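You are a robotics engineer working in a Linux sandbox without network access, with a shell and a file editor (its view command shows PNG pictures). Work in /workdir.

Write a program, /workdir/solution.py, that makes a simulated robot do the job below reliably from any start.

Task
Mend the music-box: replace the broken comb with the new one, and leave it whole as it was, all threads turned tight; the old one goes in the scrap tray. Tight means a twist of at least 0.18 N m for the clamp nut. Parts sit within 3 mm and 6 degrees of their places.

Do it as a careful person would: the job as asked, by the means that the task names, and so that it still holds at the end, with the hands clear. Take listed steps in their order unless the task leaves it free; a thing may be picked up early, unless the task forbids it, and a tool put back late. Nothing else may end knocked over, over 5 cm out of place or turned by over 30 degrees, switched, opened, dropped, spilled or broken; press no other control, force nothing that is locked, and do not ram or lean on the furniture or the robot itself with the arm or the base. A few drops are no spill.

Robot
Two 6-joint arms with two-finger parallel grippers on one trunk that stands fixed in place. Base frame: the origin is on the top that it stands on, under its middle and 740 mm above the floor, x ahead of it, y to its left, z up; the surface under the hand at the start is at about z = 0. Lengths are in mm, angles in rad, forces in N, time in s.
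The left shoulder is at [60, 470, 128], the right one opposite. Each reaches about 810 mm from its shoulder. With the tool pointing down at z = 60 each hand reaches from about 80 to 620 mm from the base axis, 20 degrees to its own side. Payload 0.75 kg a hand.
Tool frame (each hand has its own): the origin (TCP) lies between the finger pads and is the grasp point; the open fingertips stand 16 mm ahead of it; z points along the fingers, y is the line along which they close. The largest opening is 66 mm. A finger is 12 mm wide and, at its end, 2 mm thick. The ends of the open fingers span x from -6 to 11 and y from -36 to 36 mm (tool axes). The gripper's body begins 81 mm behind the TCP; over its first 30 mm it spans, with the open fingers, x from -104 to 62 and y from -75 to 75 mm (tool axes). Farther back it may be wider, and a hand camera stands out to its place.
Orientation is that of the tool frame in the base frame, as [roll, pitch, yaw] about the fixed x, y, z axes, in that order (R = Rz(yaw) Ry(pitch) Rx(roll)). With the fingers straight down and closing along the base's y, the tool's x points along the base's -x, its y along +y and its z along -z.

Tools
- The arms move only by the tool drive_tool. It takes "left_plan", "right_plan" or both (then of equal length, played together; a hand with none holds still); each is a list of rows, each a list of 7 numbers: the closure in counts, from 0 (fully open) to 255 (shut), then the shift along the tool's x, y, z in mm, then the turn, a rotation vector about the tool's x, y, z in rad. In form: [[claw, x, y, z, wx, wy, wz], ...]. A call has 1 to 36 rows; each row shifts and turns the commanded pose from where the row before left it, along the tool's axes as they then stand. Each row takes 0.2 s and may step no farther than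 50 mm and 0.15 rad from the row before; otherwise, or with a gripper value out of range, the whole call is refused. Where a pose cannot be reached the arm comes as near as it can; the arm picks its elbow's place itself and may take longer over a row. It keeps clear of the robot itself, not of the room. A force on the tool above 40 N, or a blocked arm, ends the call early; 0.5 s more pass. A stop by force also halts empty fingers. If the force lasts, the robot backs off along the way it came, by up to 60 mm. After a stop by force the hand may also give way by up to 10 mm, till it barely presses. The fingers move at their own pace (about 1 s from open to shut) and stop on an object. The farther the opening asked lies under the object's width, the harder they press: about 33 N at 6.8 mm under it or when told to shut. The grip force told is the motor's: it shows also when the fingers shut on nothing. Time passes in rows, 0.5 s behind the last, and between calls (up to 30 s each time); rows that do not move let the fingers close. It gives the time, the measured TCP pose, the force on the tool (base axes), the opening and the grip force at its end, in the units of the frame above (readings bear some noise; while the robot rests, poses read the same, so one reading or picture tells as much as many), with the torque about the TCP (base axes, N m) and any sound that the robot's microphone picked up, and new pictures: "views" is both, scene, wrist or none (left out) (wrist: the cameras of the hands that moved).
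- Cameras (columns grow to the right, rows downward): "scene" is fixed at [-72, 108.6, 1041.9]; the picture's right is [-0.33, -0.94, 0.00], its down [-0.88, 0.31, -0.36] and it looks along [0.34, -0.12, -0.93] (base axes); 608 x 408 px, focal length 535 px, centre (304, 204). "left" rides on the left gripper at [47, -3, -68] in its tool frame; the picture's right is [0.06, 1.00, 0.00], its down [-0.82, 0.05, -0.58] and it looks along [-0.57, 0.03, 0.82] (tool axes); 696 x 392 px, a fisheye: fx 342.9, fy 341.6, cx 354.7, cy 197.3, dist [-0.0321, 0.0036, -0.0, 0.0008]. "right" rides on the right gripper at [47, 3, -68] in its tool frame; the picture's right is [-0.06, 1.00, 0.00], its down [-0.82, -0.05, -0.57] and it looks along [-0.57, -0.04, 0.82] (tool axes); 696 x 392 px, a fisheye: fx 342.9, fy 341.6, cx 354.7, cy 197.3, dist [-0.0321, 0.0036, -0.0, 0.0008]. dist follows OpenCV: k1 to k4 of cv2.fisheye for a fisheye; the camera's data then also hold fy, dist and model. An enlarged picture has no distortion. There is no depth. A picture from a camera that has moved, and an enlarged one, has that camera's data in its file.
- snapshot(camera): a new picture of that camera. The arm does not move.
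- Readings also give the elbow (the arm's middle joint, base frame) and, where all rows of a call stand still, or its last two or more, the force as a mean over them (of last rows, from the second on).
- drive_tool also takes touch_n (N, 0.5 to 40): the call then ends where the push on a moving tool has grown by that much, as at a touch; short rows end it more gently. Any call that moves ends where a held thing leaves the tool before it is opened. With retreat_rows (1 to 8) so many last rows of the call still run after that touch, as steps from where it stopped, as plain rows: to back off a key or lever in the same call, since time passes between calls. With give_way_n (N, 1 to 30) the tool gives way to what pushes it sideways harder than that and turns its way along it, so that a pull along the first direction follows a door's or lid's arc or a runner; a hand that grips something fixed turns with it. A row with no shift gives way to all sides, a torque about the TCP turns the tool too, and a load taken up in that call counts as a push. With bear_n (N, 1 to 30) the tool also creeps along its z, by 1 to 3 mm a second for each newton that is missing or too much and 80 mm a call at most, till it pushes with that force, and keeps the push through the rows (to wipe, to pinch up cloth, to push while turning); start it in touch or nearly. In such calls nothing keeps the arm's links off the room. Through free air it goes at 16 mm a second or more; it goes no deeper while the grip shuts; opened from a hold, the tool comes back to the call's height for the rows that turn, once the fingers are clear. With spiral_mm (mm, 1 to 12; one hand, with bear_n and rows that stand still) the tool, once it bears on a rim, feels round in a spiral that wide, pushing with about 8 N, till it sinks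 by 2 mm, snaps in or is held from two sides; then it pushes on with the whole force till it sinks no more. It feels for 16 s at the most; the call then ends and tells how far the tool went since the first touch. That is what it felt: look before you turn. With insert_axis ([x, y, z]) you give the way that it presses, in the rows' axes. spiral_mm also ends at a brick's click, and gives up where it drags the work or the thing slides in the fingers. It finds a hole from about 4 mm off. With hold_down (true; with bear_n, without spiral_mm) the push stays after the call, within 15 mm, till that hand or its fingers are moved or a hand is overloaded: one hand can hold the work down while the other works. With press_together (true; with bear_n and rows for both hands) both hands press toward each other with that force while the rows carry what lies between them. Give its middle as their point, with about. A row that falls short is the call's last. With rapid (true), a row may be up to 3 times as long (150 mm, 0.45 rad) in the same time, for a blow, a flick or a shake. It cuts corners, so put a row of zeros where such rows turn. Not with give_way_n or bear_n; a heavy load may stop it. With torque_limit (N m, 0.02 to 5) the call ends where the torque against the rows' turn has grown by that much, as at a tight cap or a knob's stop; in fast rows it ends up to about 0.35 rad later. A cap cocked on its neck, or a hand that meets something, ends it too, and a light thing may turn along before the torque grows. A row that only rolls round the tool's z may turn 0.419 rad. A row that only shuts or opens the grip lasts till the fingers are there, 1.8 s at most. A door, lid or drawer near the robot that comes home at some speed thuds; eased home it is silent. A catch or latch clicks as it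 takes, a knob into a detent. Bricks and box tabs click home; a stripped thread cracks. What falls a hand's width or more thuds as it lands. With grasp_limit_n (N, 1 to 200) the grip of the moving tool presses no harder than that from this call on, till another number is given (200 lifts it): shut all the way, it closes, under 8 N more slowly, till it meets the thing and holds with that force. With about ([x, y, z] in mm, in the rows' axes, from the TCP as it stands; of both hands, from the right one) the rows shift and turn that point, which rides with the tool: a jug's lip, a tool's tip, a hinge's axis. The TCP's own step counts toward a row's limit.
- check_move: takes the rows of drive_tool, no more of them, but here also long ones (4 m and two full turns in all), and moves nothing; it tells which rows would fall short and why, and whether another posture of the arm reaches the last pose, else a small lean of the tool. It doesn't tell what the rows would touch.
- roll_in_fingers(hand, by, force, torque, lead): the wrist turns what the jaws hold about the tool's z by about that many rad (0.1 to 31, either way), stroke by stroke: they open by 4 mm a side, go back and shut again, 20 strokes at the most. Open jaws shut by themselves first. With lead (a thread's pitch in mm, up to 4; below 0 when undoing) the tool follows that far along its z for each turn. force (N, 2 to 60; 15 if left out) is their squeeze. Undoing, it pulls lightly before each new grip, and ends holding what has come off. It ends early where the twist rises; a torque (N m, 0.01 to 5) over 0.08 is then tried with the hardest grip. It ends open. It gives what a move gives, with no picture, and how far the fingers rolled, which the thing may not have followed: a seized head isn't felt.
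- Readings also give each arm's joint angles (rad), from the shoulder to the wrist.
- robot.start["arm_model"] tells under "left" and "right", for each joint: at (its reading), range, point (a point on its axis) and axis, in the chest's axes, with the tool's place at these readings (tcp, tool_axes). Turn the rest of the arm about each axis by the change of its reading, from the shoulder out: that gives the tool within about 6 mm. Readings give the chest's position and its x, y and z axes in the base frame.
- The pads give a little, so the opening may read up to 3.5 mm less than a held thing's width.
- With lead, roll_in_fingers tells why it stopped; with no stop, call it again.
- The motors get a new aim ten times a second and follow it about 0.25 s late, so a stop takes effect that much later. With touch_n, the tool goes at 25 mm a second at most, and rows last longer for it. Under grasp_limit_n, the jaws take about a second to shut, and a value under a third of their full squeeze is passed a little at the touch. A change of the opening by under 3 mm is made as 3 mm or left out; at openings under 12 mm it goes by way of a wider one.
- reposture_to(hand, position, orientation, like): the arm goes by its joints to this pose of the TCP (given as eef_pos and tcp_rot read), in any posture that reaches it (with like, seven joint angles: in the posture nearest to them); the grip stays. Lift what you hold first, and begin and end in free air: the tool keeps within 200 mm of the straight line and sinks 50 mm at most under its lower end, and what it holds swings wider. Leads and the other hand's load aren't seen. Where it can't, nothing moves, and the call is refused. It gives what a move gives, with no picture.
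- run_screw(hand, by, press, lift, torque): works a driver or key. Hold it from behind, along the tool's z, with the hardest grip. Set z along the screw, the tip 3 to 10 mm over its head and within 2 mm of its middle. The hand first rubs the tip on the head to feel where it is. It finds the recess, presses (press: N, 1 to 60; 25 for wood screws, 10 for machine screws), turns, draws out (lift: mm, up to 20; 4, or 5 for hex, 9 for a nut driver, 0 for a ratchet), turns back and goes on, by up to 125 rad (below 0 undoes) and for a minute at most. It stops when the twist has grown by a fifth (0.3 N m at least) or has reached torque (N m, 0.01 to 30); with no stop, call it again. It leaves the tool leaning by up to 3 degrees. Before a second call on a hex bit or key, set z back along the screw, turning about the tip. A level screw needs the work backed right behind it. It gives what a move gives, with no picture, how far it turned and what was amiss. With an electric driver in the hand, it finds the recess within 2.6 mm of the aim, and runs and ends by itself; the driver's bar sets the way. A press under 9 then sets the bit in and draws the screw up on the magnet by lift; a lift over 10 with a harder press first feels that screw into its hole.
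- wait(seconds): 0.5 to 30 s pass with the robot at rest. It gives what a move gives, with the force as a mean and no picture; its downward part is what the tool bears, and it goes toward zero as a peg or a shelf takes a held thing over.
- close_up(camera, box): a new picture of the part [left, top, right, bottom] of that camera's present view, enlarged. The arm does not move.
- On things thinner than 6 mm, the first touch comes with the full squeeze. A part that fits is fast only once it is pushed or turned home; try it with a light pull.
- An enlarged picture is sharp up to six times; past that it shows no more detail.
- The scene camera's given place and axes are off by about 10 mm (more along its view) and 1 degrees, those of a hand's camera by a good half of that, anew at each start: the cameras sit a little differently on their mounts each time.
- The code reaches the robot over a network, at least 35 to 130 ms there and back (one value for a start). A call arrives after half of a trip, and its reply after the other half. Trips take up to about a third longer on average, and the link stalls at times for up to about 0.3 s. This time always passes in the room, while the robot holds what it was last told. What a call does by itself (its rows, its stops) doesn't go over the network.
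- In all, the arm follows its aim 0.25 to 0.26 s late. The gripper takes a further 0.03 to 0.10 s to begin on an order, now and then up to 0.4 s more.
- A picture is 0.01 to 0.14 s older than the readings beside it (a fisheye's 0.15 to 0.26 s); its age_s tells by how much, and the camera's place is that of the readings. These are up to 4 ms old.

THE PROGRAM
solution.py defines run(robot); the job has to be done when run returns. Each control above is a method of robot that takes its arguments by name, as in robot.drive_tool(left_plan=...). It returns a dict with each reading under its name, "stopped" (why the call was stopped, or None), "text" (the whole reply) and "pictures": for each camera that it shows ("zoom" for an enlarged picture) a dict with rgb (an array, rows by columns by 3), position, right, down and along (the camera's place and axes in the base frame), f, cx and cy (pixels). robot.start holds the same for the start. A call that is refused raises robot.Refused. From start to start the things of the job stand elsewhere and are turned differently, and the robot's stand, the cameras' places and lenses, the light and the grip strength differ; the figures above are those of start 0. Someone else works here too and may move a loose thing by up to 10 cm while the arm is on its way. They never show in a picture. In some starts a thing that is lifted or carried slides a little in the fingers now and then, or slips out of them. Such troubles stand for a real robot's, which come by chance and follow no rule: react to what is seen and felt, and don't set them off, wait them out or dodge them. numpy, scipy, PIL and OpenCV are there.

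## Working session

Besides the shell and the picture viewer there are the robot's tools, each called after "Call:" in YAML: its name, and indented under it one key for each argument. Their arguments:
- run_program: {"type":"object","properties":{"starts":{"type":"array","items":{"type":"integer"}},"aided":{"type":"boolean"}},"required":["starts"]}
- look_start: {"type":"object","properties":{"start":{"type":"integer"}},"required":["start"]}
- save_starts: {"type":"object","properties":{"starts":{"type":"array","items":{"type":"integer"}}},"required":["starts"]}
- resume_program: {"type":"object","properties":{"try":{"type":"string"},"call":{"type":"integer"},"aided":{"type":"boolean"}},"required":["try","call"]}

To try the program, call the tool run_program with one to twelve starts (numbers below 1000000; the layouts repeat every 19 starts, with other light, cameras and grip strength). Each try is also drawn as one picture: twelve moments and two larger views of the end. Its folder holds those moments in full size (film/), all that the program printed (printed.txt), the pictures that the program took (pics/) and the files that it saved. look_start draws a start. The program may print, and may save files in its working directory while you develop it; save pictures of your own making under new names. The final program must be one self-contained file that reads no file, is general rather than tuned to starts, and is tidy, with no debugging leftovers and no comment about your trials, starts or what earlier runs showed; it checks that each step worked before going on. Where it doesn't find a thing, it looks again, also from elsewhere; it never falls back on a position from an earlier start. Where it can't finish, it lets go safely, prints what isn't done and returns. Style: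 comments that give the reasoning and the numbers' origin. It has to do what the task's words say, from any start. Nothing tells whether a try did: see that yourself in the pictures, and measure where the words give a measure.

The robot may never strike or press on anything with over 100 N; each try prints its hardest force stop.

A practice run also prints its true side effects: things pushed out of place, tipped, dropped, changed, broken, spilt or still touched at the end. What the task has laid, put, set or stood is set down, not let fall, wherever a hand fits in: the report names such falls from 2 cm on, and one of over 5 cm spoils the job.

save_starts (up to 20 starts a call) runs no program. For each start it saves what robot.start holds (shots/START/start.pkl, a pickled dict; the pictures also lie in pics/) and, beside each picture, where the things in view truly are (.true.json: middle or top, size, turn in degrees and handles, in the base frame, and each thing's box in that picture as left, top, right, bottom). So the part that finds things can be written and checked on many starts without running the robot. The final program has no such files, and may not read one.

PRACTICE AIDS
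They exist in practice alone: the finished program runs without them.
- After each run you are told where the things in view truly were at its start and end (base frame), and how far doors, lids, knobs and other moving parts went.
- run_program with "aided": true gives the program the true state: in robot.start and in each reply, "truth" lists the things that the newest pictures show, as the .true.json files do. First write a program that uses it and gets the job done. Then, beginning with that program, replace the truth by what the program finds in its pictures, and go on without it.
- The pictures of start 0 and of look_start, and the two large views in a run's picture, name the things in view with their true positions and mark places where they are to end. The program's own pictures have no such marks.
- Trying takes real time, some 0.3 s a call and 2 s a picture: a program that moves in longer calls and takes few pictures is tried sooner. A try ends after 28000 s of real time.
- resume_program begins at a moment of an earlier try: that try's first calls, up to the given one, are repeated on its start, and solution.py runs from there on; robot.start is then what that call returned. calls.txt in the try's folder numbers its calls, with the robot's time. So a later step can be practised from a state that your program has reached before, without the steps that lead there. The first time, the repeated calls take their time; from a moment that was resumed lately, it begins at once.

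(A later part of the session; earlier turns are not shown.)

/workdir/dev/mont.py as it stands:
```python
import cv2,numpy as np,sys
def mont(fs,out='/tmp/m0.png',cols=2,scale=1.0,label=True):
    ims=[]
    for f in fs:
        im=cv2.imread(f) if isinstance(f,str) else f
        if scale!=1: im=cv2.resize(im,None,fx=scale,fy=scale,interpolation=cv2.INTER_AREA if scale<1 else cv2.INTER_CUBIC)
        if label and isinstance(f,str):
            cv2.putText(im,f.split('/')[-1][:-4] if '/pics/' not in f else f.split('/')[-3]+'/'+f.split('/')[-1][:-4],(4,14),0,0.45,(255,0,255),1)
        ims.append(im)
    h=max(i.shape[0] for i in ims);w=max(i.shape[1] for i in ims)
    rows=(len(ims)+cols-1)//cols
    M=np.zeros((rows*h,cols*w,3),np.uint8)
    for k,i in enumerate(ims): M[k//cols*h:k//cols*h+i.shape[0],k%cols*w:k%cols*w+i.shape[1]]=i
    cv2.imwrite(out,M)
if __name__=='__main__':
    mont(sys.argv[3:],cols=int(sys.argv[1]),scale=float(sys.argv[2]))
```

```bash
cd /workdir && cat src/20_vision.py; cat dev/xlib.py dev/x23.py dev/x26.py dev/one.py dev/cb.py
```

```text
# ---------------------------------------------------------------- pictures and edge fitting

# What changes from the inside of an edge to its outside. Kinds can be combined with |.
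LIGHTER, LESS_YELLOW, WARMER, LESS_RED, DARKER, YELLOWER, COOLER, REDDER = (1 << k for k in range(8))
ANY = 255


class Edges:
    """Points on a thing's edges, in its own frame, each with a direction out of the thing across that edge."""

    def __init__(self, points=(), along=(), out=(), kind=(), weight=()):
        self.points, self.along, self.out = (np.reshape(a, (-1, 3)).astype(float) for a in (points, along, out))
        self.kind = np.array(kind, int)
        self.weight = np.array(weight, float)

    def columns(self):
        return self.points, self.along, self.out, self.kind, self.weight

    def __len__(self):
        return len(self.kind)

    def __add__(self, other):
        return Edges(*(np.concatenate(pair) for pair in zip(self.columns(), other.columns())))

    def __getitem__(self, chosen):
        return Edges(*(column[chosen] for column in self.columns()))

    def moved(self, m, trust=1.0):
        return Edges(apply(m, self.points), self.along @ m[:3, :3].T, self.out @ m[:3, :3].T, self.kind, trust * self.weight)


def line(a, b, out, kind, pitch=4.0, weight=1.0):
    a, b = np.array(a, float), np.array(b, float)
    n = max(1, int(round(np.linalg.norm(b - a) / pitch)))
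    part = (np.arange(n)[:, None] + 0.5) / n
    return Edges(a + (b - a) * part, [unit(b - a)] * n, [out] * n, [kind] * n, [weight] * n)


def ring(x, y, z, radius, kind, n=24, weight=1.0):
    angle = np.arange(n) * 2 * math.pi / n
    out = np.column_stack([np.cos(angle), np.sin(angle), np.zeros(n)])
    return Edges([x, y, z] + radius * out, np.cross([0, 0, 1], out), out, [kind] * n, [weight] * n)


def upright(x, y, z0, z1, radius, eye, kind, pitch=2.0, weight=1.0):
    """The two sides of an upright rod."""
    side = unit([y - eye[1], eye[0] - x, 0])
    one, other = (line([x, y, z0] + radius * out, [x, y, z1] + radius * out, out, kind, pitch, weight) for out in (side, -side))
    return one + other


def outline(block, eye, kind, pitch=4.0, weight=1.0, rounding=0.0, top=False):
    """The outline of a block (x0, x1, y0, y1, z0, z1) seen from above, or with top the rim of its top face.

    A side that faces the eye ends in its lower edge, any other in its upper one.
    """
    edges = Edges()
    margin = rounding + 1.0
    for axis in (0, 1):
        other = 1 - axis
        for sign, place in ((-1, block[2 * axis]), (1, block[2 * axis + 1])):
            lower = (eye[axis] - place) * sign > 0 and not top
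            a, out = np.zeros(3), np.zeros(3)
            out[axis] = sign
            a[axis] = place - sign * rounding
            a[2] = block[4] + rounding if lower else block[5] - rounding
            sight = a - eye
            sight[other] = 0
            across = unit(out - unit(sight) * (out @ unit(sight)))
            a += rounding * across
            b = a.copy()
            a[other], b[other] = block[2 * other] + margin, block[2 * other + 1] - margin
            edges += line(a, b, across, kind, pitch, weight)
    return edges


def behind(points, eye, blocks):
    """Which points a block hides from the eye (slab test along each line of sight)."""
    hidden = np.zeros(len(points), bool)
    sight = eye - points
    sight = np.where(np.abs(sight) < 1e-9, 1e-9, sight)
    for block in blocks:
        a, b = (np.array(block[0::2]) - points) / sight, (np.array(block[1::2]) - points) / sight
        enter, leave = np.minimum(a, b).max(1), np.maximum(a, b).min(1)
        hidden |= (enter < leave) & (leave > 0.01) & (enter < 1)
    return hidden


def clarity(step, kind):
    """From 0 to 1: how clearly these steps in a picture's layers are those of edges of these kinds."""
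    best = np.zeros(step.shape[:-1], np.float32)
    for k in range(8):
        wanted = kind & (1 << k) > 0
        if np.any(wanted):
            best = np.maximum(best, step[..., k % 4] * np.float32(wanted if k < 4 else -1 * wanted))
    return np.minimum(best, 1)


class View:
    """One picture, with the camera's pose as far as it is known."""

    def __init__(self, picture, camera=None):
        self.picture = picture
        if camera is None:
            axes = np.column_stack([picture['right'], picture['down'], picture['along']])
            camera = pose(Rotation.from_matrix(axes).as_matrix(), picture['position'])
        self.camera = camera
        self.smooth(0.7)
        self.clear = np.zeros(self.rgb.shape[:2], np.uint8)
        self.clear[3:-3, 3:-3] = 1
        if picture.get('model') == 'fisheye':
            # The lens leaves the picture's corners black.
            rows, columns = np.indices(self.clear.shape)
            self.clear[np.hypot(columns - picture['cx'], rows - picture['cy']) > 335] = 0

    def smooth(self, blur):
        self.rgb = cv2.GaussianBlur(self.picture['rgb'].astype(np.float32), (0, 0), blur)
        r, g, b = cv2.split(self.rgb)
        total = r + g + b + 30
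        # One layer for each kind of edge, scaled so that a step of 1 is a clear one.
        self.layers = cv2.merge([np.log(total) / 0.2, (b - g) / total / 0.08, (r - b) / total / 0.08, (g - r) / total / 0.08])
        return self

    def pixels(self, points):
        """Where points in the camera's frame fall in the picture."""
        c = self.picture
        if c.get('model') == 'fisheye':
            radius = np.hypot(points[..., 0], points[..., 1]) + 1e-9
            angle = np.minimum(np.arctan2(radius, points[..., 2]), 1.5)
            scale = angle * np.polyval([*c['dist'][::-1], 1], angle ** 2) / radius
        else:
            scale = 1 / np.maximum(points[..., 2], 1e-3)
        return np.stack([c['cx'] + c['f'] * scale * points[..., 0],
                         c['cy'] + c.get('fy', c['f']) * scale * points[..., 1]], -1)

    def seen(self, place, points):
        return self.pixels(apply(inverse(self.camera) @ place, points))

    def eye(self, place):
        return (inverse(place) @ self.camera)[:3, 3]

    @staticmethod
    def sample(image, pixels, nearest=False):
        grid = pixels.reshape(len(pixels), -1, 2).astype(np.float32)
        values = cv2.remap(image, grid, None, cv2.INTER_NEAREST if nearest else cv2.INTER_LINEAR)
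        return values.reshape(pixels.shape[:-1] + image.shape[2:])

    def shade(self, place, points):
        """What most of these points of a thing look like.

        On the layers' scale, steel has a warmth of 1.1 at the most and the other things 2.2 or more. Of that warmth,
        yellow makes up nothing on the tray, 0.3 to 0.4 on rust and over 0.6 on brass.
        """
        pixels = self.seen(place, points)
        shown = self.shows(pixels)
        if not shown.any():
            return None
        _, blue, warmth, _ = np.median(self.sample(self.layers, pixels)[shown], 0)
        return 'steel' if warmth < 1.5 else 'red' if -blue < 0.2 * warmth else 'rust' if -blue < 0.52 * warmth else 'brass'

    def shows(self, pixels):
        return self.sample(self.clear, pixels, nearest=True) > 0

    def cover(self, polygon, margin):
        """Marks a part of the picture as hidden."""
        corners = [np.round(np.clip(polygon, -3000, 3000)).astype(np.int32)]
        cv2.fillPoly(self.clear, corners, 0)
        cv2.polylines(self.clear, corners, True, 0, 2 * margin + 1)

    def copy(self):
        view = copy.copy(self)
        view.clear = self.clear.copy()
        return view

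    def without(self, place, blocks):
        """The same view with a thing's blocks marked as hidden."""
        view = self.copy()
        for block in blocks:
            # The fisheye bends straight edges, so a long block is covered piece by piece.
            cuts = np.linspace(block[0], block[1], 5)
            for piece in zip(cuts, cuts[1:]):
                corners = self.seen(place, list(itertools.product(piece, block[2:4], block[4:])))
                view.cover(cv2.convexHull(corners.astype(np.float32))[:, 0], 4)
        return view

    def visible(self, place, model):
        edges = model(self.eye(place))
        return edges[self.shows(self.seen(place, edges.points))] if len(edges) else edges

    def trace(self, place, edges):
        """The edge points' pixels and the outward normals there."""
        at = self.seen(place, edges.points)
        along = unit(self.seen(place, edges.points + 0.1 * edges.along) - at)
        normal = np.stack([-along[:, 1], along[:, 0]], -1)
        outward = self.seen(place, edges.points + 0.1 * edges.out) - at
        return at, normal * np.sign((normal * outward).sum(-1, keepdims=True))

    def contrast(self, at, normal, kind, span):
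        step = self.sample(self.layers, at + span * normal) - self.sample(self.layers, at - span * normal)
        return clarity(step, np.reshape(kind, (-1,) + (1,) * (at.ndim - 2)))

    def find_edges(self, at, normal, kind, reach):
        """How far along its normal each point's edge lies (px), and whether one was found."""
        offsets = np.arange(-reach - 1, reach + 1.01, 0.5)
        grid = at[:, None] + offsets[None, :, None] * normal[:, None]
        normals = normal[:, None]
        inside, outside = (self.sample(self.rgb, grid + side * normals) for side in (-0.75, 0.75))
        slope = np.linalg.norm(outside - inside, axis=-1)
        peak = np.zeros_like(slope, bool)
        peak[:, 2:-2] = (slope[:, 2:-2] >= slope[:, 1:-3]) & (slope[:, 2:-2] > slope[:, 3:-1])
        # A slope of 7 grey levels stands out of the grain; among clear edges the nearer one is preferred.
        worth = self.contrast(grid, normals, kind, 2.0) * peak * (slope > 7) * self.shows(grid)
        best = (worth * slope ** 0.5 * np.exp(-0.5 * (offsets / reach) ** 2)).argmax(1).clip(2, len(offsets) - 3)
        rows = np.arange(len(at))
        before, here, after = (slope[rows, best + k] for k in (-1, 0, 1))
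        fine = np.clip(0.25 * (before - after) / np.minimum(before - 2 * here + after, -1e-6), -0.3, 0.3)
        return offsets[best] + fine, worth[rows, best] > 0.35


class Fit:
    """A thing's pose as fitted to pictures; share is the part of its visible edge points that were found."""

    def __init__(self, place, share=0.0, count=0, spread=(math.inf,) * 6):
        self.place, self.share, self.count, self.spread = place, share, count, np.array(spread)

    @property
    def score(self):
        """The share, marked down where little of the thing is in view."""
        return self.share * self.count / (self.count + 12)


def best_of(fits):
    return max(fits, key=lambda f: f.score)


def fit(sightings, guess, doubt, reaches=(6, 4, 3, 2, 1.5), start=None, pivot=(0, 0, 0)):
    """Fits a thing's edges to pictures by reweighted least squares, looking ever less far (px) for them.

    sightings are pairs of a view and a model; model(eye) gives the edges seen from that point. doubt is how far
    the guess may be off: shifts along the thing's own axes, and turns about them at the pivot.
    """
    doubt = np.array(doubt, float)
    nudges = np.diag([0.01] * 3 + [1e-4] * 3)
    place = guess if start is None else start
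    there = shift(*pivot)
    back = inverse(there)
    for reach in reaches:
        rows = []
        for view, model in sightings:
            edges = view.visible(place, model)
            if len(edges):
                at, normal = view.trace(place, edges)
                slopes = [((view.seen(place @ there @ twist(n) @ back, edges.points) - at) * normal).sum(1) / n.sum()
                          for n in nudges]
                rows.append(np.column_stack([*view.find_edges(at, normal, edges.kind, reach), edges.weight, *slopes]))
        if sum(map(len, rows)) < 8:
            return Fit(place)
        rows = np.concatenate(rows)
        offset, found, worth, slopes = rows[:, 0], rows[:, 1], rows[:, 2], rows[:, 3:]
        away = as_twist(inverse(guess @ there) @ place @ there)
        miss = offset
        for _ in range(5):
            # An edge point is good to about 0.7 px; one that lies far off the others belongs to something else.
            weight = worth * found / (1 + (miss / (0.35 * reach)) ** 2) ** 2 / 0.7 ** 2
            normal_matrix = slopes.T @ (weight[:, None] * slopes) + np.diag(doubt ** -2)
            step = np.linalg.solve(normal_matrix, slopes.T @ (weight * offset) - away / doubt ** 2)
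            miss = offset - slopes @ step
        place = place @ there @ twist(step) @ back
    good = found * (np.abs(miss) < reach / 1.5)
    return Fit(place, worth @ good / worth.sum(), int(good.sum()), np.sqrt(np.diag(np.linalg.inv(normal_matrix))))


def search(view, model, guess, shifts, span, most=3):
    """The likeliest places of a thing, best first, among these shifts of the guess along its own axes."""
    edges = model(view.eye(guess))
    if not len(edges):
        return []
    normal = view.trace(guess, edges)[1]
    at = view.seen(guess, edges.points[:, None] + shifts[None])
    weight = view.shows(at) * edges.weight[:, None]
    score = (view.contrast(at, normal[:, None], edges.kind, span) * weight).sum(0) / (weight.sum(0) + 20)
    best = []
    for _ in range(most):
        k = score.argmax()
        best.append((score[k], guess @ shift(*shifts[k])))
        score[np.linalg.norm(shifts - shifts[k], axis=1) < 4] = -1
    return best


def lattice(reach, step):
    """All shifts within these reaches along x, y and z, at these steps."""
    axes = [np.arange(-(r // s), r // s + 1) * s for r, s in zip(reach, step)]
    return np.stack(np.meshgrid(*axes), -1).reshape(-1, 3)


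def scan(view, model, centre, reach, headings, step, most=4):
    """The likeliest level places of a thing within reach of a point, at these headings, best first.

    The picture is redrawn as seen from above, once for each height at which the thing has edges. Moving the thing
    is then the same as sliding these maps.
    """
    eye = view.camera[:3, 3]
    slope, rung = (eye - centre)[:2] / (eye - centre)[2], 1.4 * step
    turns = [flat(*centre[:2], heading, centre[2]) for heading in headings]
    outlines = [model(apply(inverse(place), eye)).moved(pose(place[:3, :3])) for place in turns]
    outlines = [edges[::len(edges) // 200 + 1] for edges in outlines]
    inner = np.ceil(np.broadcast_to(reach, 2) / step).astype(int)
    rim = int(max(np.abs(edges.points[:, :2]).max() for edges in outlines) / step) + 1
    xs, ys = np.meshgrid(*(centre[k] + step * np.arange(-inner[k] - rim, inner[k] + rim + 1) for k in (0, 1)), indexing='ij')

    @functools.cache
    def redrawn(height):
        pixels = view.seen(np.eye(4), np.stack([xs, ys, np.full_like(xs, centre[2] + height)], -1))
        return view.sample(view.layers, pixels), cv2.erode(view.shows(pixels).astype(np.float32), np.ones((3, 3)))

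    @functools.cache
    def edge_map(height, way, kind):
        layers, shown = redrawn(height)
        return clarity(np.roll(layers, (-way[0], -way[1]), (0, 1)) - np.roll(layers, way, (0, 1)), kind) * shown

    found = []
    for place, edges in zip(turns, outlines):
        total, weights = np.zeros((2, *(2 * inner + 1)), np.float32)
        cells = np.round(edges.points[:, :2] / step).astype(int) + rim
        along, out = (v[:, :2] - v[:, 2:] * slope for v in (edges.along, edges.out))
        across = unit(along[:, ::-1] * [1, -1])
        ways = np.round(1.6 * across * np.sign((across * out).sum(1, keepdims=True))).astype(int)
        heights = np.round(edges.points[:, 2] / rung) * rung
        for (i, j), z, way, kind, weight in zip(cells, heights, ways, edges.kind, edges.weight):
            window = np.s_[i:i + total.shape[0], j:j + total.shape[1]]
            total += weight * edge_map(z, tuple(way), kind)[window]
            weights += weight * redrawn(z)[1][window]
        # A thing that is mostly out of sight counts for less.
        score = total / (0.8 * weights + 0.2 * edges.weight.sum())
        peaks = np.argwhere(score == cv2.dilate(score, np.ones((7, 7))))
        for cell in peaks[np.argsort(-score[tuple(peaks.T)])[:most]]:
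            found.append((score[tuple(cell)], shift(*(cell - inner) * step) @ place))
    best, alike = [], np.repeat([4 * step, 0.2], 3)
    for score, place in sorted(found, key=lambda f: -f[0]):
        if len(best) < most and all(np.linalg.norm(as_twist(inverse(other) @ place) / alike) > 1 for _, other in best):
            best.append((score, place))
    return best

import pickle,sys
np.set_printoptions(precision=2,suppress=True,linewidth=220)
def things(r):
    d={}
    for t in r.get('truth',[]): d.setdefault(t['name'],[]).append(t)
    return d
def true_place(T,name,k=0):
    t=T[name][k];return flat(t['centre'][0],t['centre'][1],math.radians(t['yaw']),t['foot_top_z'][0])
def six(m): return np.r_[m[:3,3],turn_vector(m)*57.3]
def diff(a,b): return np.r_[a[:3,3]-b[:3,3],turn_vector(a[:3,:3]@b[:3,:3].T)*57.3]
LOG=open('log.txt','w')
def log(*a): LOG.write(' '.join(map(str,a))+'\n');LOG.flush()
def say(h,tag,p=log):
    p(f"{tag} t={h.readings['time']} tool={h.tool[:3,3]} F={h.reading('force')} T={h.reading('wrist_torque')} gap={h.gap} gf={h.reading('grasp_force')} stop={h.readings['stopped']}")
META=[]
def dump(): pickle.dump(META,open('meta.pkl','wb'))
def state(w):
    who=lambda x: None if x is None else x.side if isinstance(x,Hand) else 'box' if isinstance(x,Box) else 'tray'
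    return [(who(t.holder),t.local,who(t.seen_by),getattr(t,'as_gripped',None),getattr(t,'posture',0),who(t.lost_by)) for t in w.things]
def restore(w,st):
    W={None:None,'tray':w.tray,'box':w.box,'left':w.left,'right':w.right}
    for t,(h,l,s,g,*e) in zip(w.things,st):
        t.holder=W[h];t.local=l;t.seen_by=W[s];t.as_gripped=g
        if e and isinstance(t,Part): t.lie(e[0])
class Counted:
    def __init__(s,robot,n=0): s.r=robot;s.n=n;s.start=robot.start;s.Refused=robot.Refused
    def __getattr__(s,k):
        f=getattr(s.r,k)
        def g(**a):
            s.n+=1;r=f(**a)
            extra=[l for l in r['text'].split('\n') if l and not l.startswith(('stops so far','left_','right_','time','chest','left joints','right joints','Picture','picture'))]
            if k not in('snapshot','close_up') and extra: log('   [%d %s]'%(s.n,k),' | '.join(extra).replace('the commanded pose','CP').replace('the force on the tool changed by as much as was asked','TOUCH')[:170])
            return r
        return g
def checkpoint(name,w,**extra):
    r=w.left.robot
    d=dict(n=r.n,st={k:v for k,v in w.left.readings.items() if k!='pictures'},hands=[{k:v for k,v in vars(h).items() if k not in('robot','readings')} for h in w.hands],things=state(w),extra=extra)
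    pickle.dump(d,open(f'cp_{name}.pkl','wb'));log('CHECKPOINT',name,r.n)
def begin(robot,cls):
    if 'CP' in globals():
        import base64;d=pickle.loads(base64.b64decode(CP));robot=Counted(robot,d['n']);st=d['st'];st.update(robot.start);robot.start=st
        w=cls(robot);restore(w,d['things'])
        for h,v in zip(w.hands,d["hands"]):vars(h).update(v)
        return w,d['extra']
    return cls(Counted(robot)),{}
def tr(h,*names,p=log):
    p('   truth',[(t['name'],t['centre'],t['yaw'],t['tilt']) for t in h.readings.get('truth',[]) if any(n in t['name'] for n in names) and 'centre' in t])
_hlook=Hand.look
def _l(h):
    v=_hlook(h);META.append(dict(n=h.robot.n,side=h.side,pic=v.picture,camera=v.camera,clear=np.packbits(h.without_fingers(v).clear),tool=h.tool,read=h.read,mount=h.mount,gap=h.gap,truth=h.readings.get('truth'),fits=[]));return v
Hand.look=_l

def _note(w,h,tag,t,f):
    if tag=='fallen':
        META[-1]['things']=state(w);META[-1]['fallen']=(w.things.index(t),f[:8]);META[-1]['box']=w.box.place
        log(f'  #{len(META)-1} fallen {h.side[0]} {t.name}',*[f'| {s:.2f} p{k} {p[:3,3].round(0)} h{heading_of(p)*57.3:.0f} t{tilt_of(p)*57.3:.0f}' for s,k,p in f[:3]]);tr(h,t.name.split()[-1]);return
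    if not isinstance(f,Fit):
        log(f'  {tag} {t.name}',f if tag!='nestle' and tag!='down' else f*[1,1,1,57,57,57],'F',h.reading('force'),'T',h.reading('wrist_torque'),'z',round(h.tool[2,3],1));return
    META[-1]['things']=state(w);META[-1]['fits'].append((w.things.index(t),f.place,f.score))
    head=f'  #{len(META)-1} t={h.readings["time"]:.0f} {tag} {h.side[0]} {t.name} {f.score:.2f} n={f.count}'
    if tag=='held':
        g=min(t.grips+([t.turning_grip()] if isinstance(t,Nut) else []),key=lambda g:np.linalg.norm(six(g@t.local)))
        log(head,six(inverse(g)@inverse(f.place)@h.tool).round(1),'gap',h.gap)
    elif tag=='fallen': log(head,six(f.place).round(1));tr(h,t.name.split()[-1])
    elif tag=='part': log(head,six(inverse(w.box.place@t.seat)@f.place).round(1))
    else: log(head,'d',diff(inverse(f.place)@h.tool,inverse(t.place)@h.tool).round(1),'tcp',(inverse(f.place)@h.tool)[:3,3].round(1),'sp',(f.spread[:3]).round(2))
World.note=_note

World.left=property(lambda w:w.hands[0]);World.right=property(lambda w:w.hands[1])
import traceback,builtins
def run(robot):
    w,X=begin(robot,Job);steps=w.steps()
    def p(*a):
        builtins.print(f'[{k}@{w.left.robot.n}]',*a);log('!!!!',*a)
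        if sys.exc_info()[0] not in(None,Trouble): log(traceback.format_exc());builtins.print('   ^^^ BUG')
    globals()['print']=p
    try:
        k=X.get('k',0)
        if 'MUTATE' in globals(): MUTATE(w)
        for k,(name,step) in enumerate(steps):
            if k<X.get('k',0): continue
            if k>globals().get('LAST',9): break
            if any(t.lost_by for t in w.things): w.persist(w.recover,lambda:None)
            checkpoint(str(k),w,k=k);log('=====',k,name)
            if not w.persist(step,w.recover): print('GAVE UP');break
            tr(w.left,'comb','bar','nut','box')
        else: print('DONE')
        w.persist(w.withdraw,w.free_hands)
    except Exception as e:
        print('CRASH',repr(e));log(traceback.format_exc())
    finally: dump()
def MUTATE(w):
    """the bar has just been lost under the lower hand"""
    h=min(w.hands,key=lambda h:abs(h.read[1,3]))
    for x in w.hands: x.aim=x.read;x.claw=255*(1-x.gap/OPENING)
    w.bar.give(None,flat(*h.tool[:2,3],heading_of(w.bar.place)));w.bar.lost_by=h
    tr(h,'bar',p=print)
exec(open('/workdir/dev/dv.py').read())
def some(run,ks):
    M=pickle.load(open(f'runs/{run}/meta.pkl','rb'));out=[]
    for k in ks:
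        x=M[k];v=View(x['pic'],x['camera']);v.clear=np.unpackbits(x['clear'])[:v.clear.size].reshape(v.clear.shape);x['view']=v;out.append(x)
    return out
class FH:
    def __init__(s,tool): s.place=s.tool=tool
def things_of(x):
    box,tray=Box(),Tray();T=[box,tray,Comb('broken comb','rust',LESS_RED|DARKER),Comb('new comb','steel',WARMER|DARKER),Bar(),Nut(-1),Nut(1)]
    W={None:None,'tray':tray,'box':box,'left':FH(x['tool']),'right':FH(x['tool'])}
    for t,(h,l,s,g,*e) in zip(T,x['things']):
        t.holder=W[h];t.local=l
        if e and isinstance(t,Part): t.lie(e[0])
    return T
if __name__=='__main__':
    ims=[]
    for k,x in zip(sys.argv[2:],some(sys.argv[1],list(map(int,sys.argv[2:])))):
        T=things_of(x)
        ims.append(draw(x['view'],[(model_of(T[i],T),p) for i,p,s in x['fits']],1,text=f"#{k} "+' '.join(f'{s:.2f}' for _,_,s in x['fits'])))
    mont(ims,cols=2)
exec(open('dev/dv.py').read())
import time
from multiprocessing import Pool
cv2.setNumThreads(1)
D=pickle.load(open('dev/cb.pkl','rb'))
def prep(key):
    x=D[key];w=world(x);part=w.things[x['k']];v=View(x['pic'],x['camera']);v.clear=np.unpackbits(x['clear'])[:v.clear.size].reshape(v.clear.shape)
    part.give(None);part.lost_by=w.left;part.seen_by=None
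    return x,w,part,v
def one(key):
    x,w,part,v=prep(key);tool=x['tool'];t=x['true']
    seen=v.shows(v.seen(flat(*t[0][:2],t[2],t[0][2]),np.array([[a,b,0.] for a in(-50,0,50) for b in((-5,0,5) if part is w.bar else (-20,0,20))]))).mean()
    close=tool[2,3]<175
    point=(tool@shift(-25))[:3,3]
    if seen>.5 and (close or np.linalg.norm(point[:2]-t[0][:2])>110): point=t[0]+[6,-5,0]
    R=[];w.look=lambda h:v;w.see_standing=lambda *a:True;w.note=lambda h,tag,p,f:R.extend(f)
    w.fallen(None,part,point,*((20,1.) if close else (120,2.)))
    def right(f):
        c=apply(f[2],[0,0,11 if f[1] else 5]);d=c-t[0];s=unit(t[0]-v.camera[:3,3]);far=min(np.linalg.norm(t[0][:2]-b.place[:2,3]) for b in(w.box,w.tray))>200
        return np.linalg.norm(d-s*(d@s))<(25 if far else 9) and abs(wrap((heading_of(f[2])-t[2])*(2 if part is w.bar else 1)))<.25 and (f[1]==1 if t[1]==90 else f[1]==0 and abs(tilt_of(f[2])*57.3-t[1]%180)<(12 if part is w.bar else 8))
    ok=[f for f in R if right(f)];bad=[f for f in R if not right(f)]
    F=lambda f:f"{f[0]:.2f} p{f[1]} t{tilt_of(f[2])*57:2.0f} dz{apply(f[2],[0,0,11 if f[1] else 5])[2]-t[0][2]:+.0f}"
    return key,seen,close,ok[:1],bad[:1],f"{key[0][:3]}/{key[0][9:]} {key[1]:3} {part.name[:3]} {'C' if close else 'O'} {seen:.1f} t{t[1]} | {F(ok[0]) if ok else '     --    '} | {F(bad[0])+' '+str((bad[0][2][:3,3]-t[0]).round()) if bad else ''}"
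if __name__=='__main__':
    keys=[k for k in D if len(sys.argv)<2 or any(k[0].startswith(a) for a in sys.argv[1:])]
    t0=time.time();res=Pool(2).map(one,keys);pickle.dump(res,open('/tmp/cb_res.pkl','wb'))
    for key,seen,close,ok,bad,s in res:
        if seen>.5 and (not ok or ok[0][1] or bad and bad[0][0]>ok[0][0]-.05 or ok[0][0]<.6) or seen<=.5 and bad and bad[0][0]>.5: print(s)
    for c in (0,1):
        S_=[r for r in res if r[1]>.5 and r[2]==c]
        print('close' if c else 'over',len(S_),'best right',sum(bool(r[3]) and (not r[4] or r[3][0][0]>r[4][0][0]) for r in S_),'right',np.percentile([r[3][0][0] for r in S_ if r[3]],[0,25,50]),'wrong',np.percentile([r[4][0][0] for r in res if r[4] and r[2]==c],[50,75,100]))
    print(round(time.time()-t0),'s')
```

```bash
cd /workdir && cat dev/dv.py; cat dev/lg.sh dev/cp.sh dev/x24.py; ls runs/059_start113; grep -v '^   \[' runs/059_start113/printed.txt | head -40
```

```text
import sys,glob,pickle,json
sys.path.insert(0,'/workdir/dev')
for _f in sorted(glob.glob('/workdir/src/*.py')): exec(compile(open(_f).read(),_f,'exec'))
from mont import mont
np.set_printoptions(precision=2,suppress=True,linewidth=200)
def load(f):
    c=json.load(open(f[:-4]+'.json'));c['rgb']=cv2.imread(f)[...,::-1].copy();return c
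def metas():
    for f in sorted(glob.glob('runs/009_start*/meta.pkl')):
        yield int(f.split('start')[1].split('/')[0]),pickle.load(open(f,'rb'))
def draw(view,items,scale=2,crop=None,text='',gamma=1.0):
    im=view.picture['rgb'][...,::-1].copy()
    if gamma!=1: im=(255*(im/255.)**gamma).astype(np.uint8)
    im[view.clear==0]=im[view.clear==0]*.8+np.array([40,0,0])
    im=cv2.resize(im,None,fx=scale,fy=scale,interpolation=cv2.INTER_CUBIC)
    for model,place in items:
        e=model(view.eye(place))
        if not len(e): continue
        at,n=view.trace(place,e);off,fd=view.find_edges(at,n,e.kind,1.5);sh=view.shows(at)
        for u,o,f,s in zip(at,off,fd,sh):
            if s: cv2.circle(im,tuple(int(round(v*16)) for v in (u+.5)*scale-.5),int(16*max(1,scale*.6)),(0,255,0) if f and abs(o)<1 else (255,0,255),-1,cv2.LINE_AA,4)
    if crop: im=im[int(crop[1]*scale):int(crop[3]*scale),int(crop[0]*scale):int(crop[2]*scale)].copy()
    cv2.putText(im,text,(4,16),0,.5,(255,0,0),2)
    return im
def true_place(T,name,k=0):
    t=T[name][k];return flat(t['centre'][0],t['centre'][1],math.radians(t['yaw']),t['foot_top_z'][0])
def meta(run):
    out=[]
    for x in pickle.load(open(f'runs/{run}/meta.pkl','rb')):
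        v=View(x['pic'],x['camera']);v.clear=np.unpackbits(x['clear'])[:v.clear.size].reshape(v.clear.shape);x['view']=v;out.append(x)
    return out
def six(m): return np.r_[m[:3,3],turn_vector(m)*57.3]
def mkthings(comb='old',bar=True,nuts=(-1,1),parked=()):
    box=Thing('box',box_edges,[BED,*WORKS]);box.local=np.eye(4);T=[box]
    if comb:
        c=Thing('comb',functools.partial(comb_edges,LESS_RED|DARKER if comb=='old' else WARMER|DARKER),[COMB_BACK,COMB_TEETH]);c.give(box,COMB_SEAT);T.append(c)
    if bar:
        c=Thing('bar',bar_edges,[BAR]);c.give(box,BAR_SEAT);T.append(c)
    for e in nuts:
        c=Thing('nut',nut_edges,[NUT]);c.give(box,NUT_SEATS[e]);T.append(c)
    return T

def getp(k):
    return globals()[k] if isinstance(k,str) else globals()[k[0]][k[1]]
def setp(k,v):
    if isinstance(k,str): globals()[k]=v;return
    b=list(globals()[k[0]]);b[k[1]]=v
    if len(k)>2: b[k[2]]=-v
    globals()[k[0]]=tuple(b)
def bundle(items,free,reaches=(3,2,1.5,1.5),doubt=(20,20,20,.06,.06,.06)):
    """items: [views,model,place]; dims are module constants"""
    nud=np.diag([.01]*3+[1e-4]*3);nf=len(free)
    for reach in reaches:
        H=np.eye(nf)*.05;g=np.zeros(nf);keep=[];tot=good=0;ss=[]
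        for vs,m,p in items:
            R=[]
            for v in vs:
                eye=v.eye(p);e0=m(eye);sel=v.shows(v.seen(p,e0.points));e=e0[sel]
                if len(e)<5: continue
                at,n=v.trace(p,e);off,fd=v.find_edges(at,n,e.kind,reach)
                Jp=np.stack([((v.seen(p@twist(k),e.points)-at)*n).sum(1)/k.sum() for k in nud],1);Jd=[]
                for k in free:
                    o=getp(k);setp(k,o+1e-5);e1=m(eye);setp(k,o)
                    Jd.append(((v.seen(p,e1.points[sel])-at)*n).sum(1)/1e-5 if len(e1)==len(e0) else np.zeros(len(e)))
                R.append((Jp,np.array(Jd).T,off,fd,fd*e.weight/(1+(off/(.35*reach))**2)**2))
            Jp,Jd,off,fd,w=(np.concatenate(c) for c in zip(*R))
            A=Jp.T@(w[:,None]*Jp)+np.diag(np.array(doubt)**-2.)*.5;B=Jp.T@(w[:,None]*Jd);b=Jp.T@(w*off)
            H+=Jd.T@(w[:,None]*Jd)-B.T@np.linalg.solve(A,B);g+=Jd.T@(w*off)-B.T@np.linalg.solve(A,b)
            keep.append((A,B,b));tot+=len(off);good+=(fd&(abs(off)<1)).sum();ss+=list(abs(off[fd]))
        d=np.linalg.solve(H,g)
        for k,x in zip(free,d):setp(k,getp(k)+x)
        for it,k in zip(items,keep): it[2]=it[2]@twist(np.linalg.solve(k[0],k[2]-k[1]@d))
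        print(reach,round(good/tot,3),round(np.median(ss),3),{str(k):round(float(getp(k)),2) for k in free})
class _R:
    def __init__(s): s.start=pickle.load(open('/workdir/shots/0/start.pkl','rb'))
def world(x):
    w=Job(_R())
    for t,(h,l,*_) in zip(w.things,x['things']): t.holder={None:None,'tray':w.tray,'box':w.box,'left':w.left,'right':w.right}[h];t.local=l
    for t,e in zip(w.things,x['things']):
        if len(e)>4:
            t.lost_by=e[5]
            if isinstance(t,Part): t.lie(e[4])
    class H: place=x['tool']
    for t in w.things:
        if t.holder is getattr(w,x['side']): t.holder=H
    return w
def show(run,idx,scale=1.,crop=None,gamma=1.):
    M=meta(run);out=[]
    for i in idx:
        if i>=len(M): continue
        x=M[i];items=[];v=x['view']
        if 'things' in x:
            w=world(x);items=[(w.model(w.things[k]),p) for k,p,_ in x['fits']]
        out.append(draw(v,items,scale,crop,text=f"{run} #{i} "+' '.join(f'{s:.2f}' for *_,s in x['fits']),gamma=gamma))
    return out
#!/bin/sh
# lg.sh RUN FROM TO : compact log of steps FROM..TO
awk "/===== $2/{p=1} /===== $(($3+1))/{p=0} p" /workdir/runs/$1/log.txt | sed 's/music-box/box/; s/clamp //; s/   */ /g; s/\[ /[/g; s/ sp \[.*//; s/stops so far: [0-9]*, the hardest at [0-9]* N//; s/-0\. /0 /g; s/\. / /g' | grep -vE '^ truth|^CHECK|^ \[[0-9]+ [a-z_]+\] *$' | cut -c1-160
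#!/bin/sh
# cp.sh runs/NNN/cp_x.pkl : append the checkpoint to solution.py
python - "$1" <<'P'
import sys,base64,pickle
b=open(sys.argv[1],'rb').read();open('/workdir/solution.py','a').write('\nCP=%r\n'%base64.b64encode(b));print('resume at call',pickle.loads(b)['n'])
P

def MUTATE(w):
    """forced drops, one in each of steps 3..6, at a random share of the first loaded way"""
    rng=np.random.default_rng(int(abs(w.left.read[0,3]*1000+w.right.read[1,3]*77))+globals().get('SEED',0))
    glide=Hand.glide;done=set()
    def g(h,poses,*steps):
        part=w.load(h)
        if part and not isinstance(part,Nut):
            key=(part.name,w.new.seated)
            if key not in done and steps:
                done.add(key);k=max(1,int(rng.uniform(0.15,1.05)*len(poses)))
                glide(h,poses[:k],*steps)
                if k>=len(poses): h.nudge(*(rng.normal(0,4,2)),-10)
                a=(inverse(w.box.place)@part.place)
                print('FORCED DROP',part.name,k,len(poses),'box frame',a[:3,3].round(),round(heading_of(a)*57.3))
                h.open_to(h.gap+7);h.open_to(0)
                return None
        return glide(h,poses,*steps)
    Hand.glide=g
LAST=6
calls.txt
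cp_0.pkl
cp_1.pkl
cp_2.pkl
cp_3.pkl
cp_4.pkl
film
film.png
log.txt
meta.pkl
pics
printed.txt
solution.py
[4@249] Trouble: the broken comb has slipped out of the left hand.
[4@285] Trouble: the jaws shut to 0.0 mm on the broken comb.
[4@326] Trouble: the broken comb has slipped out of the left hand.
[4@380] Trouble: the jaws shut to 0.0 mm on the broken comb.
[4@416] Trouble: the jaws shut to 0.0 mm on the broken comb.
[4@472] Trouble: the broken comb has slipped out of the left hand.
[4@523] Trouble: the jaws shut to 0.0 mm on the broken comb.
[4@559] Trouble: the jaws shut to 0.0 mm on the broken comb.
[4@616] Trouble: the jaws shut to 0.0 mm on the broken comb.
[4@773] Trouble: the broken comb does not show between the fingers.
[4@884] Trouble: the left hand does not get to the broken comb.
[4@923] Trouble: the broken comb does not show between the fingers.
[4@923] GAVE UP
```

```bash
cd /workdir && grep -n 'CHECKPOINT\|!!!!' runs/059_start113/log.txt | head -30; awk '/CHECKPOINT 4/{f=1} f' runs/059_start113/log.txt | cut -c1-170 | head -70
```

```text
1:CHECKPOINT 0 0
7:CHECKPOINT 1 28
51:CHECKPOINT 2 104
97:CHECKPOINT 3 183
119:CHECKPOINT 4 215
141:!!!! Trouble: the broken comb has slipped out of the left hand.
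169:!!!! Trouble: the jaws shut to 0.0 mm on the broken comb.
200:!!!! Trouble: the broken comb has slipped out of the left hand.
245:!!!! Trouble: the jaws shut to 0.0 mm on the broken comb.
273:!!!! Trouble: the jaws shut to 0.0 mm on the broken comb.
317:!!!! Trouble: the broken comb has slipped out of the left hand.
360:!!!! Trouble: the jaws shut to 0.0 mm on the broken comb.
387:!!!! Trouble: the jaws shut to 0.0 mm on the broken comb.
434:!!!! Trouble: the jaws shut to 0.0 mm on the broken comb.
548:!!!! Trouble: the broken comb does not show between the fingers.
621:!!!! Trouble: the left hand does not get to the broken comb.
651:!!!! Trouble: the broken comb does not show between the fingers.
652:!!!! GAVE UP
CHECKPOINT 4 215
===== 4 put the broken comb in the scrap tray
  #29 t=345 see l music-box 0.88 n=533 d [-1.2 -0.6 -0.5  0.2  0.2  1.3] tcp [-121.6  -32.7  193.7] sp [0.22 0.44 0.34]
  #29 t=345 part l broken comb 0.81 n=78 [-0.  -0.  -0.2  0.2 -0.1  0.2]
  #30 t=349 see l music-box 0.86 n=452 d [ 0.5  2.  -0.2  0.  -0.1 -0.6] tcp [-67.3 -34.  109.8] sp [0.12 0.14 0.22]
  #30 t=349 part l broken comb 0.81 n=75 [ 0.  -0.1  0.2  0.2  0.2  0.1]
  #31 t=353 see l music-box 0.80 n=412 d [ 0.4 -0.1 -0.4 -0.3 -0.  -0.4] tcp [-68.9 -36.1  71.8] sp [0.09 0.06 0.15]
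  #31 t=353 part l broken comb 0.78 n=69 [-0.  -0.1 -0.  -0.   0.1  0.1]
  #32 t=356 see l music-box 0.76 n=296 d [-0.1  0.1  0.3 -0.1  0.2 -0.2] tcp [-67.2 -34.6  62.1] sp [0.09 0.05 0.14]
  #32 t=356 part l broken comb 0.73 n=65 [-0.  -0.1 -0.3 -0.1  0.2  0.1]
  nestle broken comb [ 4.71  1.65 -2.87 -0.21 -0.21  0.25] F [-0.8  1.5  2.7] T [-0.06  0.07  0.01] z 62.1
  #33 t=359 see l music-box 0.76 n=297 d [ 0.3  0.3 -0.1 -0.1 -0.1  0.1] tcp [-61.1 -36.   60.5] sp [0.11 0.05 0.17]
  #33 t=359 part l broken comb 0.75 n=66 [ 0.  -0.1  0.6 -0.2  0.6 -0. ]
  nestle broken comb [-1.56  0.1  -1.58  0.28  0.03 -0.17] F [-8.7 17.  -1.1] T [-0.27 -0.21  0.06] z 60.5
  #34 t=362 see l music-box 0.75 n=254 d [-0.1  0.1 -0.1 -0.1 -0.  -0. ] tcp [-61.8 -35.6  57.9] sp [0.1  0.05 0.17]
  #34 t=362 part l broken comb 0.65 n=58 [ 0.  -0.1  0.8 -0.3  0.8 -0.4]
  nestle broken comb [-1.1   0.13  1.08  0.15  0.08 -0.68] F [ 6.2 -9.3  0.6] T [0.24 0.15 0.01] z 57.9
  #35 t=364 held l broken comb 0.63 n=72 [ 0.2  0.1  1.2 -0.1 -0.3 -1.1] gap 24.4
  #36 t=368 held l broken comb 0.69 n=78 [ 0.3  0.1  1.1 -0.3 -0.4 -1.1] gap 24.4
  #37 t=372 held l broken comb 0.87 n=96 [ 0.4  0.1  1.1 -0.1 -1.1 -1. ] gap 24.4
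  #38 t=375 held l broken comb 0.87 n=97 [ 0.4  0.   1.1 -0.2 -1.2 -1.1] gap 24.4
   [249 drive_tool] stopped in row 6 (left hand): the held thing left the tool; CP is now the measured one
!!!! Trouble: the broken comb has slipped out of the left hand.
  #39 t=384 see l music-box 0.84 n=533 d [-3.6 -3.   0.7  0.7  0.1  1.2] tcp [-109.1    3.6  213.8] sp [0.27 0.44 0.28]
  #39 fallen l broken comb | 0.57 p0 [339.   3.  63.] h-69 t16 | 0.56 p0 [339.  -6.  46.] h-68 t18 | 0.55 p0 [340.   2.  62.] h-69 t15
   truth []
  #40 t=388 see l music-box 0.74 n=406 d [-0.4  1.5 -0.6 -0.1 -0.1 -0.1] tcp [-70.2  11.4 174.6] sp [0.24 0.31 0.23]
  #40 fallen l broken comb | 0.58 p0 [343.  -7.  53.] h-69 t9 | 0.57 p0 [342.  -6.  53.] h-69 t10 | 0.57 p0 [343.  -7.  53.] h-69 t9
   truth []
  #41 t=392 see l music-box 0.80 n=430 d [ 0.  -0.   0.1  0.   0.1  0. ] tcp [-70.2  11.7 174.2] sp [0.2  0.28 0.24]
  #41 t=392 part l broken comb 0.50 n=58 [-37.3  20.9  11.7  -0.6   9.2   1.2]
  #42 t=395 see l music-box 0.79 n=349 d [ 2.  -0.8  0.7 -0.6  0.1 -0.6] tcp [-100.   -15.9  120.8] sp [0.18 0.22 0.18]
  #42 t=395 part l broken comb 0.45 n=54 [-40.5  17.8  11.7  -0.    7.2   2.6]
  #43 t=399 see l music-box 0.71 n=225 d [ 0.4  0.2  0.7 -0.2 -0.  -0.4] tcp [-104.9  -21.1   93.7] sp [0.16 0.17 0.18]
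  #43 t=399 part l broken comb 0.49 n=58 [-41.6  17.   10.8   1.6   6.4   3. ]
  #44 t=403 see l music-box 0.69 n=229 d [ 0.5 -0.2  0.3 -0.1 -0.  -0.1] tcp [-106.2  -23.9   93.7] sp [0.15 0.16 0.18]
  #44 t=403 part l broken comb 0.49 n=58 [-41.8  16.4  10.8   1.7   6.1   3.1]
  #45 t=407 see l music-box 0.80 n=238 d [ 0.4 -0.3 -0.4  0.2  0.5 -0.1] tcp [-104.   -22.7   81.5] sp [0.22 0.1  0.13]
  #45 t=407 part l broken comb 0.48 n=57 [-41.7  16.7   9.8   4.1   6.6   3. ]
  nestle broken comb [ 4.02  1.77 -6.56  2.02 -0.27  0.11] F [ 0.6 -1.1  3.8] T [0.24 0.24 0.02] z 81.5
  #46 t=410 see l music-box 0.80 n=229 d [-0.3  0.4  0.2 -0.  -0.   0.1] tcp [-98.7 -21.   74.3] sp [0.13 0.09 0.11]
  #46 t=410 part l broken comb 0.51 n=59 [-40.9  16.6   8.8   4.1   6.3   3. ]
  nestle broken comb [-1.39  3.01 -1.47 -0.18 -0.15 -0.16] F [-7.2 13.7 -1.3] T [-0.36 -0.03 -0.02] z 74.3
  #47 t=413 see l music-box 0.80 n=216 d [ 0.5 -0.   0.1 -0.1  0.1 -0. ] tcp [-100.6  -22.3   72.1] sp [0.16 0.08 0.12]
  #47 t=413 part l broken comb 0.50 n=58 [-41.   16.5   8.5   3.8   6.2   3.1]
  nestle broken comb [ 0.12  1.85  0.51 -0.22  0.42  0.12] F [ 2.5 -4.3  3.5] T [0.36 0.04 0.04] z 72.1
  let go broken comb [-1.94  0.03  0.21] F [-2.9  4.1  0.3] T [-0.3  -0.02  0.  ] z 71.0
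  let go broken comb [-1.56 -0.02  0.07] F [ 3.6 -7.5 -1. ] T [-0.12  0.05  0.05] z 71.2
  let go broken comb [-0.09 -0.68 -0.86] F [  6.9 -14.3  -2.8] T [-0.22 -0.24 -0.04] z 72.3
  gone broken comb [  5.55   0.98 -32.13] F [ 0.4 -0.4 -7.1] T [-0.34 -0.04  0.04] z 104.1
!!!! Trouble: the jaws shut to 0.0 mm on the broken comb.
  #48 t=427 see l music-box 0.77 n=370 d [-3.1  1.2 -2.1  0.7 -0.7  1.6] tcp [-70.8   2.2 212.8] sp [0.34 0.5  0.49]
  #48 fallen l broken comb | 0.51 p0 [339. -11.  39.] h-68 t17 | 0.49 p0 [340.  -4.  61.] h-68 t12 | 0.49 p0 [337.  -9.  47.] h-68 t19
   truth []
  #49 t=431 see l music-box 0.77 n=335 d [ 0.1  0.4 -0.2  0.1 -0.2 -0.5] tcp [-56.7  -0.5 154.1] sp [0.22 0.26 0.53]
  #49 fallen l broken comb | 0.46 p0 [339. -10.  39.] h-67 t14 | 0.46 p0 [337.  -8.  46.] h-68 t16 | 0.45 p0 [338.  -8.  47.] h-68 t21
   truth []
  #50 t=436 see l music-box 0.76 n=440 d [-2.  -2.7  0.6 -0.1  0.2 -0.4] tcp [-136.1   23.   186.8] sp [0.23 0.36 0.28]
  #50 fallen l broken comb | 0.53 p0 [340.   6.  62.] h-69 t19 | 0.51 p0 [340.   7.  63.] h-69 t20 | 0.45 p0 [318.  60.  50.] h21 t9
   truth []
  #51 t=440 see l music-box 0.79 n=404 d [ 1.9  2.4 -0.1  0.2 -0.   0.5] tcp [-73.7   3.3 183.9] sp [0.26 0.35 0.35]
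  #51 fallen l broken comb | 0.54 p0 [339. -12.  37.] h-67 t19 | 0.52 p0 [337.  -7.  49.] h-68 t19 | 0.52 p0 [337.  -7.  49.] h-68 t20
   truth []
  #52 t=444 see l music-box 0.80 n=270 d [ 0.  -0.   0.1 -0.   0.  -0.1] tcp [-73.8   3.6 181.8] sp [0.23 0.36 0.31]
  #52 t=444 part l broken comb 0.63 n=56 [-33.   13.7  -4.6 -18.    2.8   4.1]
  #53 t=447 see l music-box 0.78 n=489 d [-0.1 -1.6 -2.6 -0.3 -0.2 -0.8] tcp [-100.   -21.   110.4] sp [0.1  0.16 0.15]
  #53 t=447 part l broken comb 0.64 n=72 [-34.   13.7  -4.7 -19.7   2.3   3.5]
  #54 t=451 see l music-box 0.74 n=329 d [-0.9 -0.1 -0.  -0.2 -0.1 -0.3] tcp [-99.8 -17.7  76.6] sp [0.08 0.11 0.12]
  #54 t=451 part l broken comb 0.85 n=92 [-33.5  14.6  -6.2 -19.8   1.6   3.2]
  #55 t=454 see l music-box 0.79 n=262 d [-0.2 -0.2  0.   0.  -0.1 -0. ] tcp [-100.1  -16.6   61.7] sp [0.06 0.1  0.09]
```

```bash
cd /workdir && python dev/one.py 059_start113 39 44 54 55 && cp /tmp/m0.png /tmp/a.png && awk '/#55 t=454/{f=1} f' runs/059_start113/log.txt | cut -c1-150 | head -24
```

```text
  #55 t=454 see l music-box 0.79 n=262 d [-0.2 -0.2  0.   0.  -0.1 -0. ] tcp [-100.1  -16.6   61.7] sp [0.06 0.1  0.09]
  #55 t=454 part l broken comb 0.87 n=96 [-32.8  14.4  -7.4 -20.6   0.8   3.3]
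  nestle broken comb [ 6.13  0.47 -2.26 -1.16  0.48 -0.23] F [ 3.2 -3.4  3.1] T [ 0.29  0.12 -0.14] z 61.7
  #56 t=457 see l music-box 0.80 n=290 d [ 0.   0.3 -0.5  0.1 -0.   0.1] tcp [-93.3 -17.7  61.4] sp [0.06 0.08 0.09]
  #56 t=457 part l broken comb 0.83 n=91 [-32.5  14.4  -7.6 -20.3   0.7   3.3]
  nestle broken comb [-0.31 -0.83 -2.21  0.34  0.12  0.1 ] F [-9.9 12.5 -0.4] T [-0.16 -0.32  0.09] z 61.4
  #57 t=460 see l music-box 0.81 n=283 d [-0.1 -0.  -0.1  0.1 -0.1 -0.1] tcp [-93.4 -17.5  58.6] sp [0.06 0.08 0.08]
  #57 t=460 part l broken comb 0.84 n=92 [-32.5  14.3  -7.7 -20.7   0.8   3.2]
  nestle broken comb [-0.51  0.24  0.36 -0.03  0.34 -0.08] F [-4.3  6.4  1.8] T [ 0.03  0.16 -0.04] z 58.6
  #58 t=463 held l broken comb 0.80 n=88 [-0.6  0.2  1.2 -0.3  0.5  0.1] gap 24.5
  #59 t=466 held l broken comb 0.76 n=85 [-0.4  0.1  1.2 -0.5  0.   0.1] gap 24.5
   [326 drive_tool] stopped in row 10 (left hand): the held thing left the tool; CP is now the measured one
!!!! Trouble: the broken comb has slipped out of the left hand.
  #60 t=476 see l music-box 0.82 n=419 d [1.2 3.3 3.  0.1 0.3 1.4] tcp [-72.7   1.  216.3] sp [0.34 0.47 0.47]
  #60 fallen l broken comb | 0.52 p0 [335.  -7.  51.] h-68 t21 | 0.50 p0 [340.  -5.  61.] h-68 t11 | 0.48 p0 [336.  -8.  48.] h-68 t19
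   truth []
  #61 t=480 see l music-box 0.80 n=373 d [ 0.4  0.9  0.4  0.1  0.2 -0.5] tcp [-61.3  -3.  168.4] sp [0.24 0.29 0.44]
  #61 fallen l broken comb | 0.52 p0 [335.  -8.  50.] h-68 t20 | 0.52 p0 [335.  -8.  50.] h-68 t20 | 0.46 p0 [331.   9.  72.] h-67 t17
   truth []
  #62 t=484 see l music-box 0.78 n=269 d [ 0.3  0.1  0.2 -0.   0.  -0.2] tcp [-61.1  -3.  163.4] sp [0.18 0.25 0.34]
  #62 t=484 part l broken comb 0.57 n=57 [-38.4  14.4   8.9 -17.9   8.8   3.6]
  #63 t=487 see l music-box 0.76 n=457 d [-0.2 -2.6 -2.9 -0.5 -0.4 -0.2] tcp [-101.   -18.7  131.5] sp [0.15 0.25 0.17]
  #63 t=487 part l broken comb 0.67 n=74 [-42.7  15.8   8.6 -19.2   6.8   3.2]
  #64 t=491 see l music-box 0.68 n=221 d [-0.9 -0.2  0.1 -0.1 -0.  -0.6] tcp [-110.3  -14.8   84.7] sp [0.14 0.16 0.13]
```

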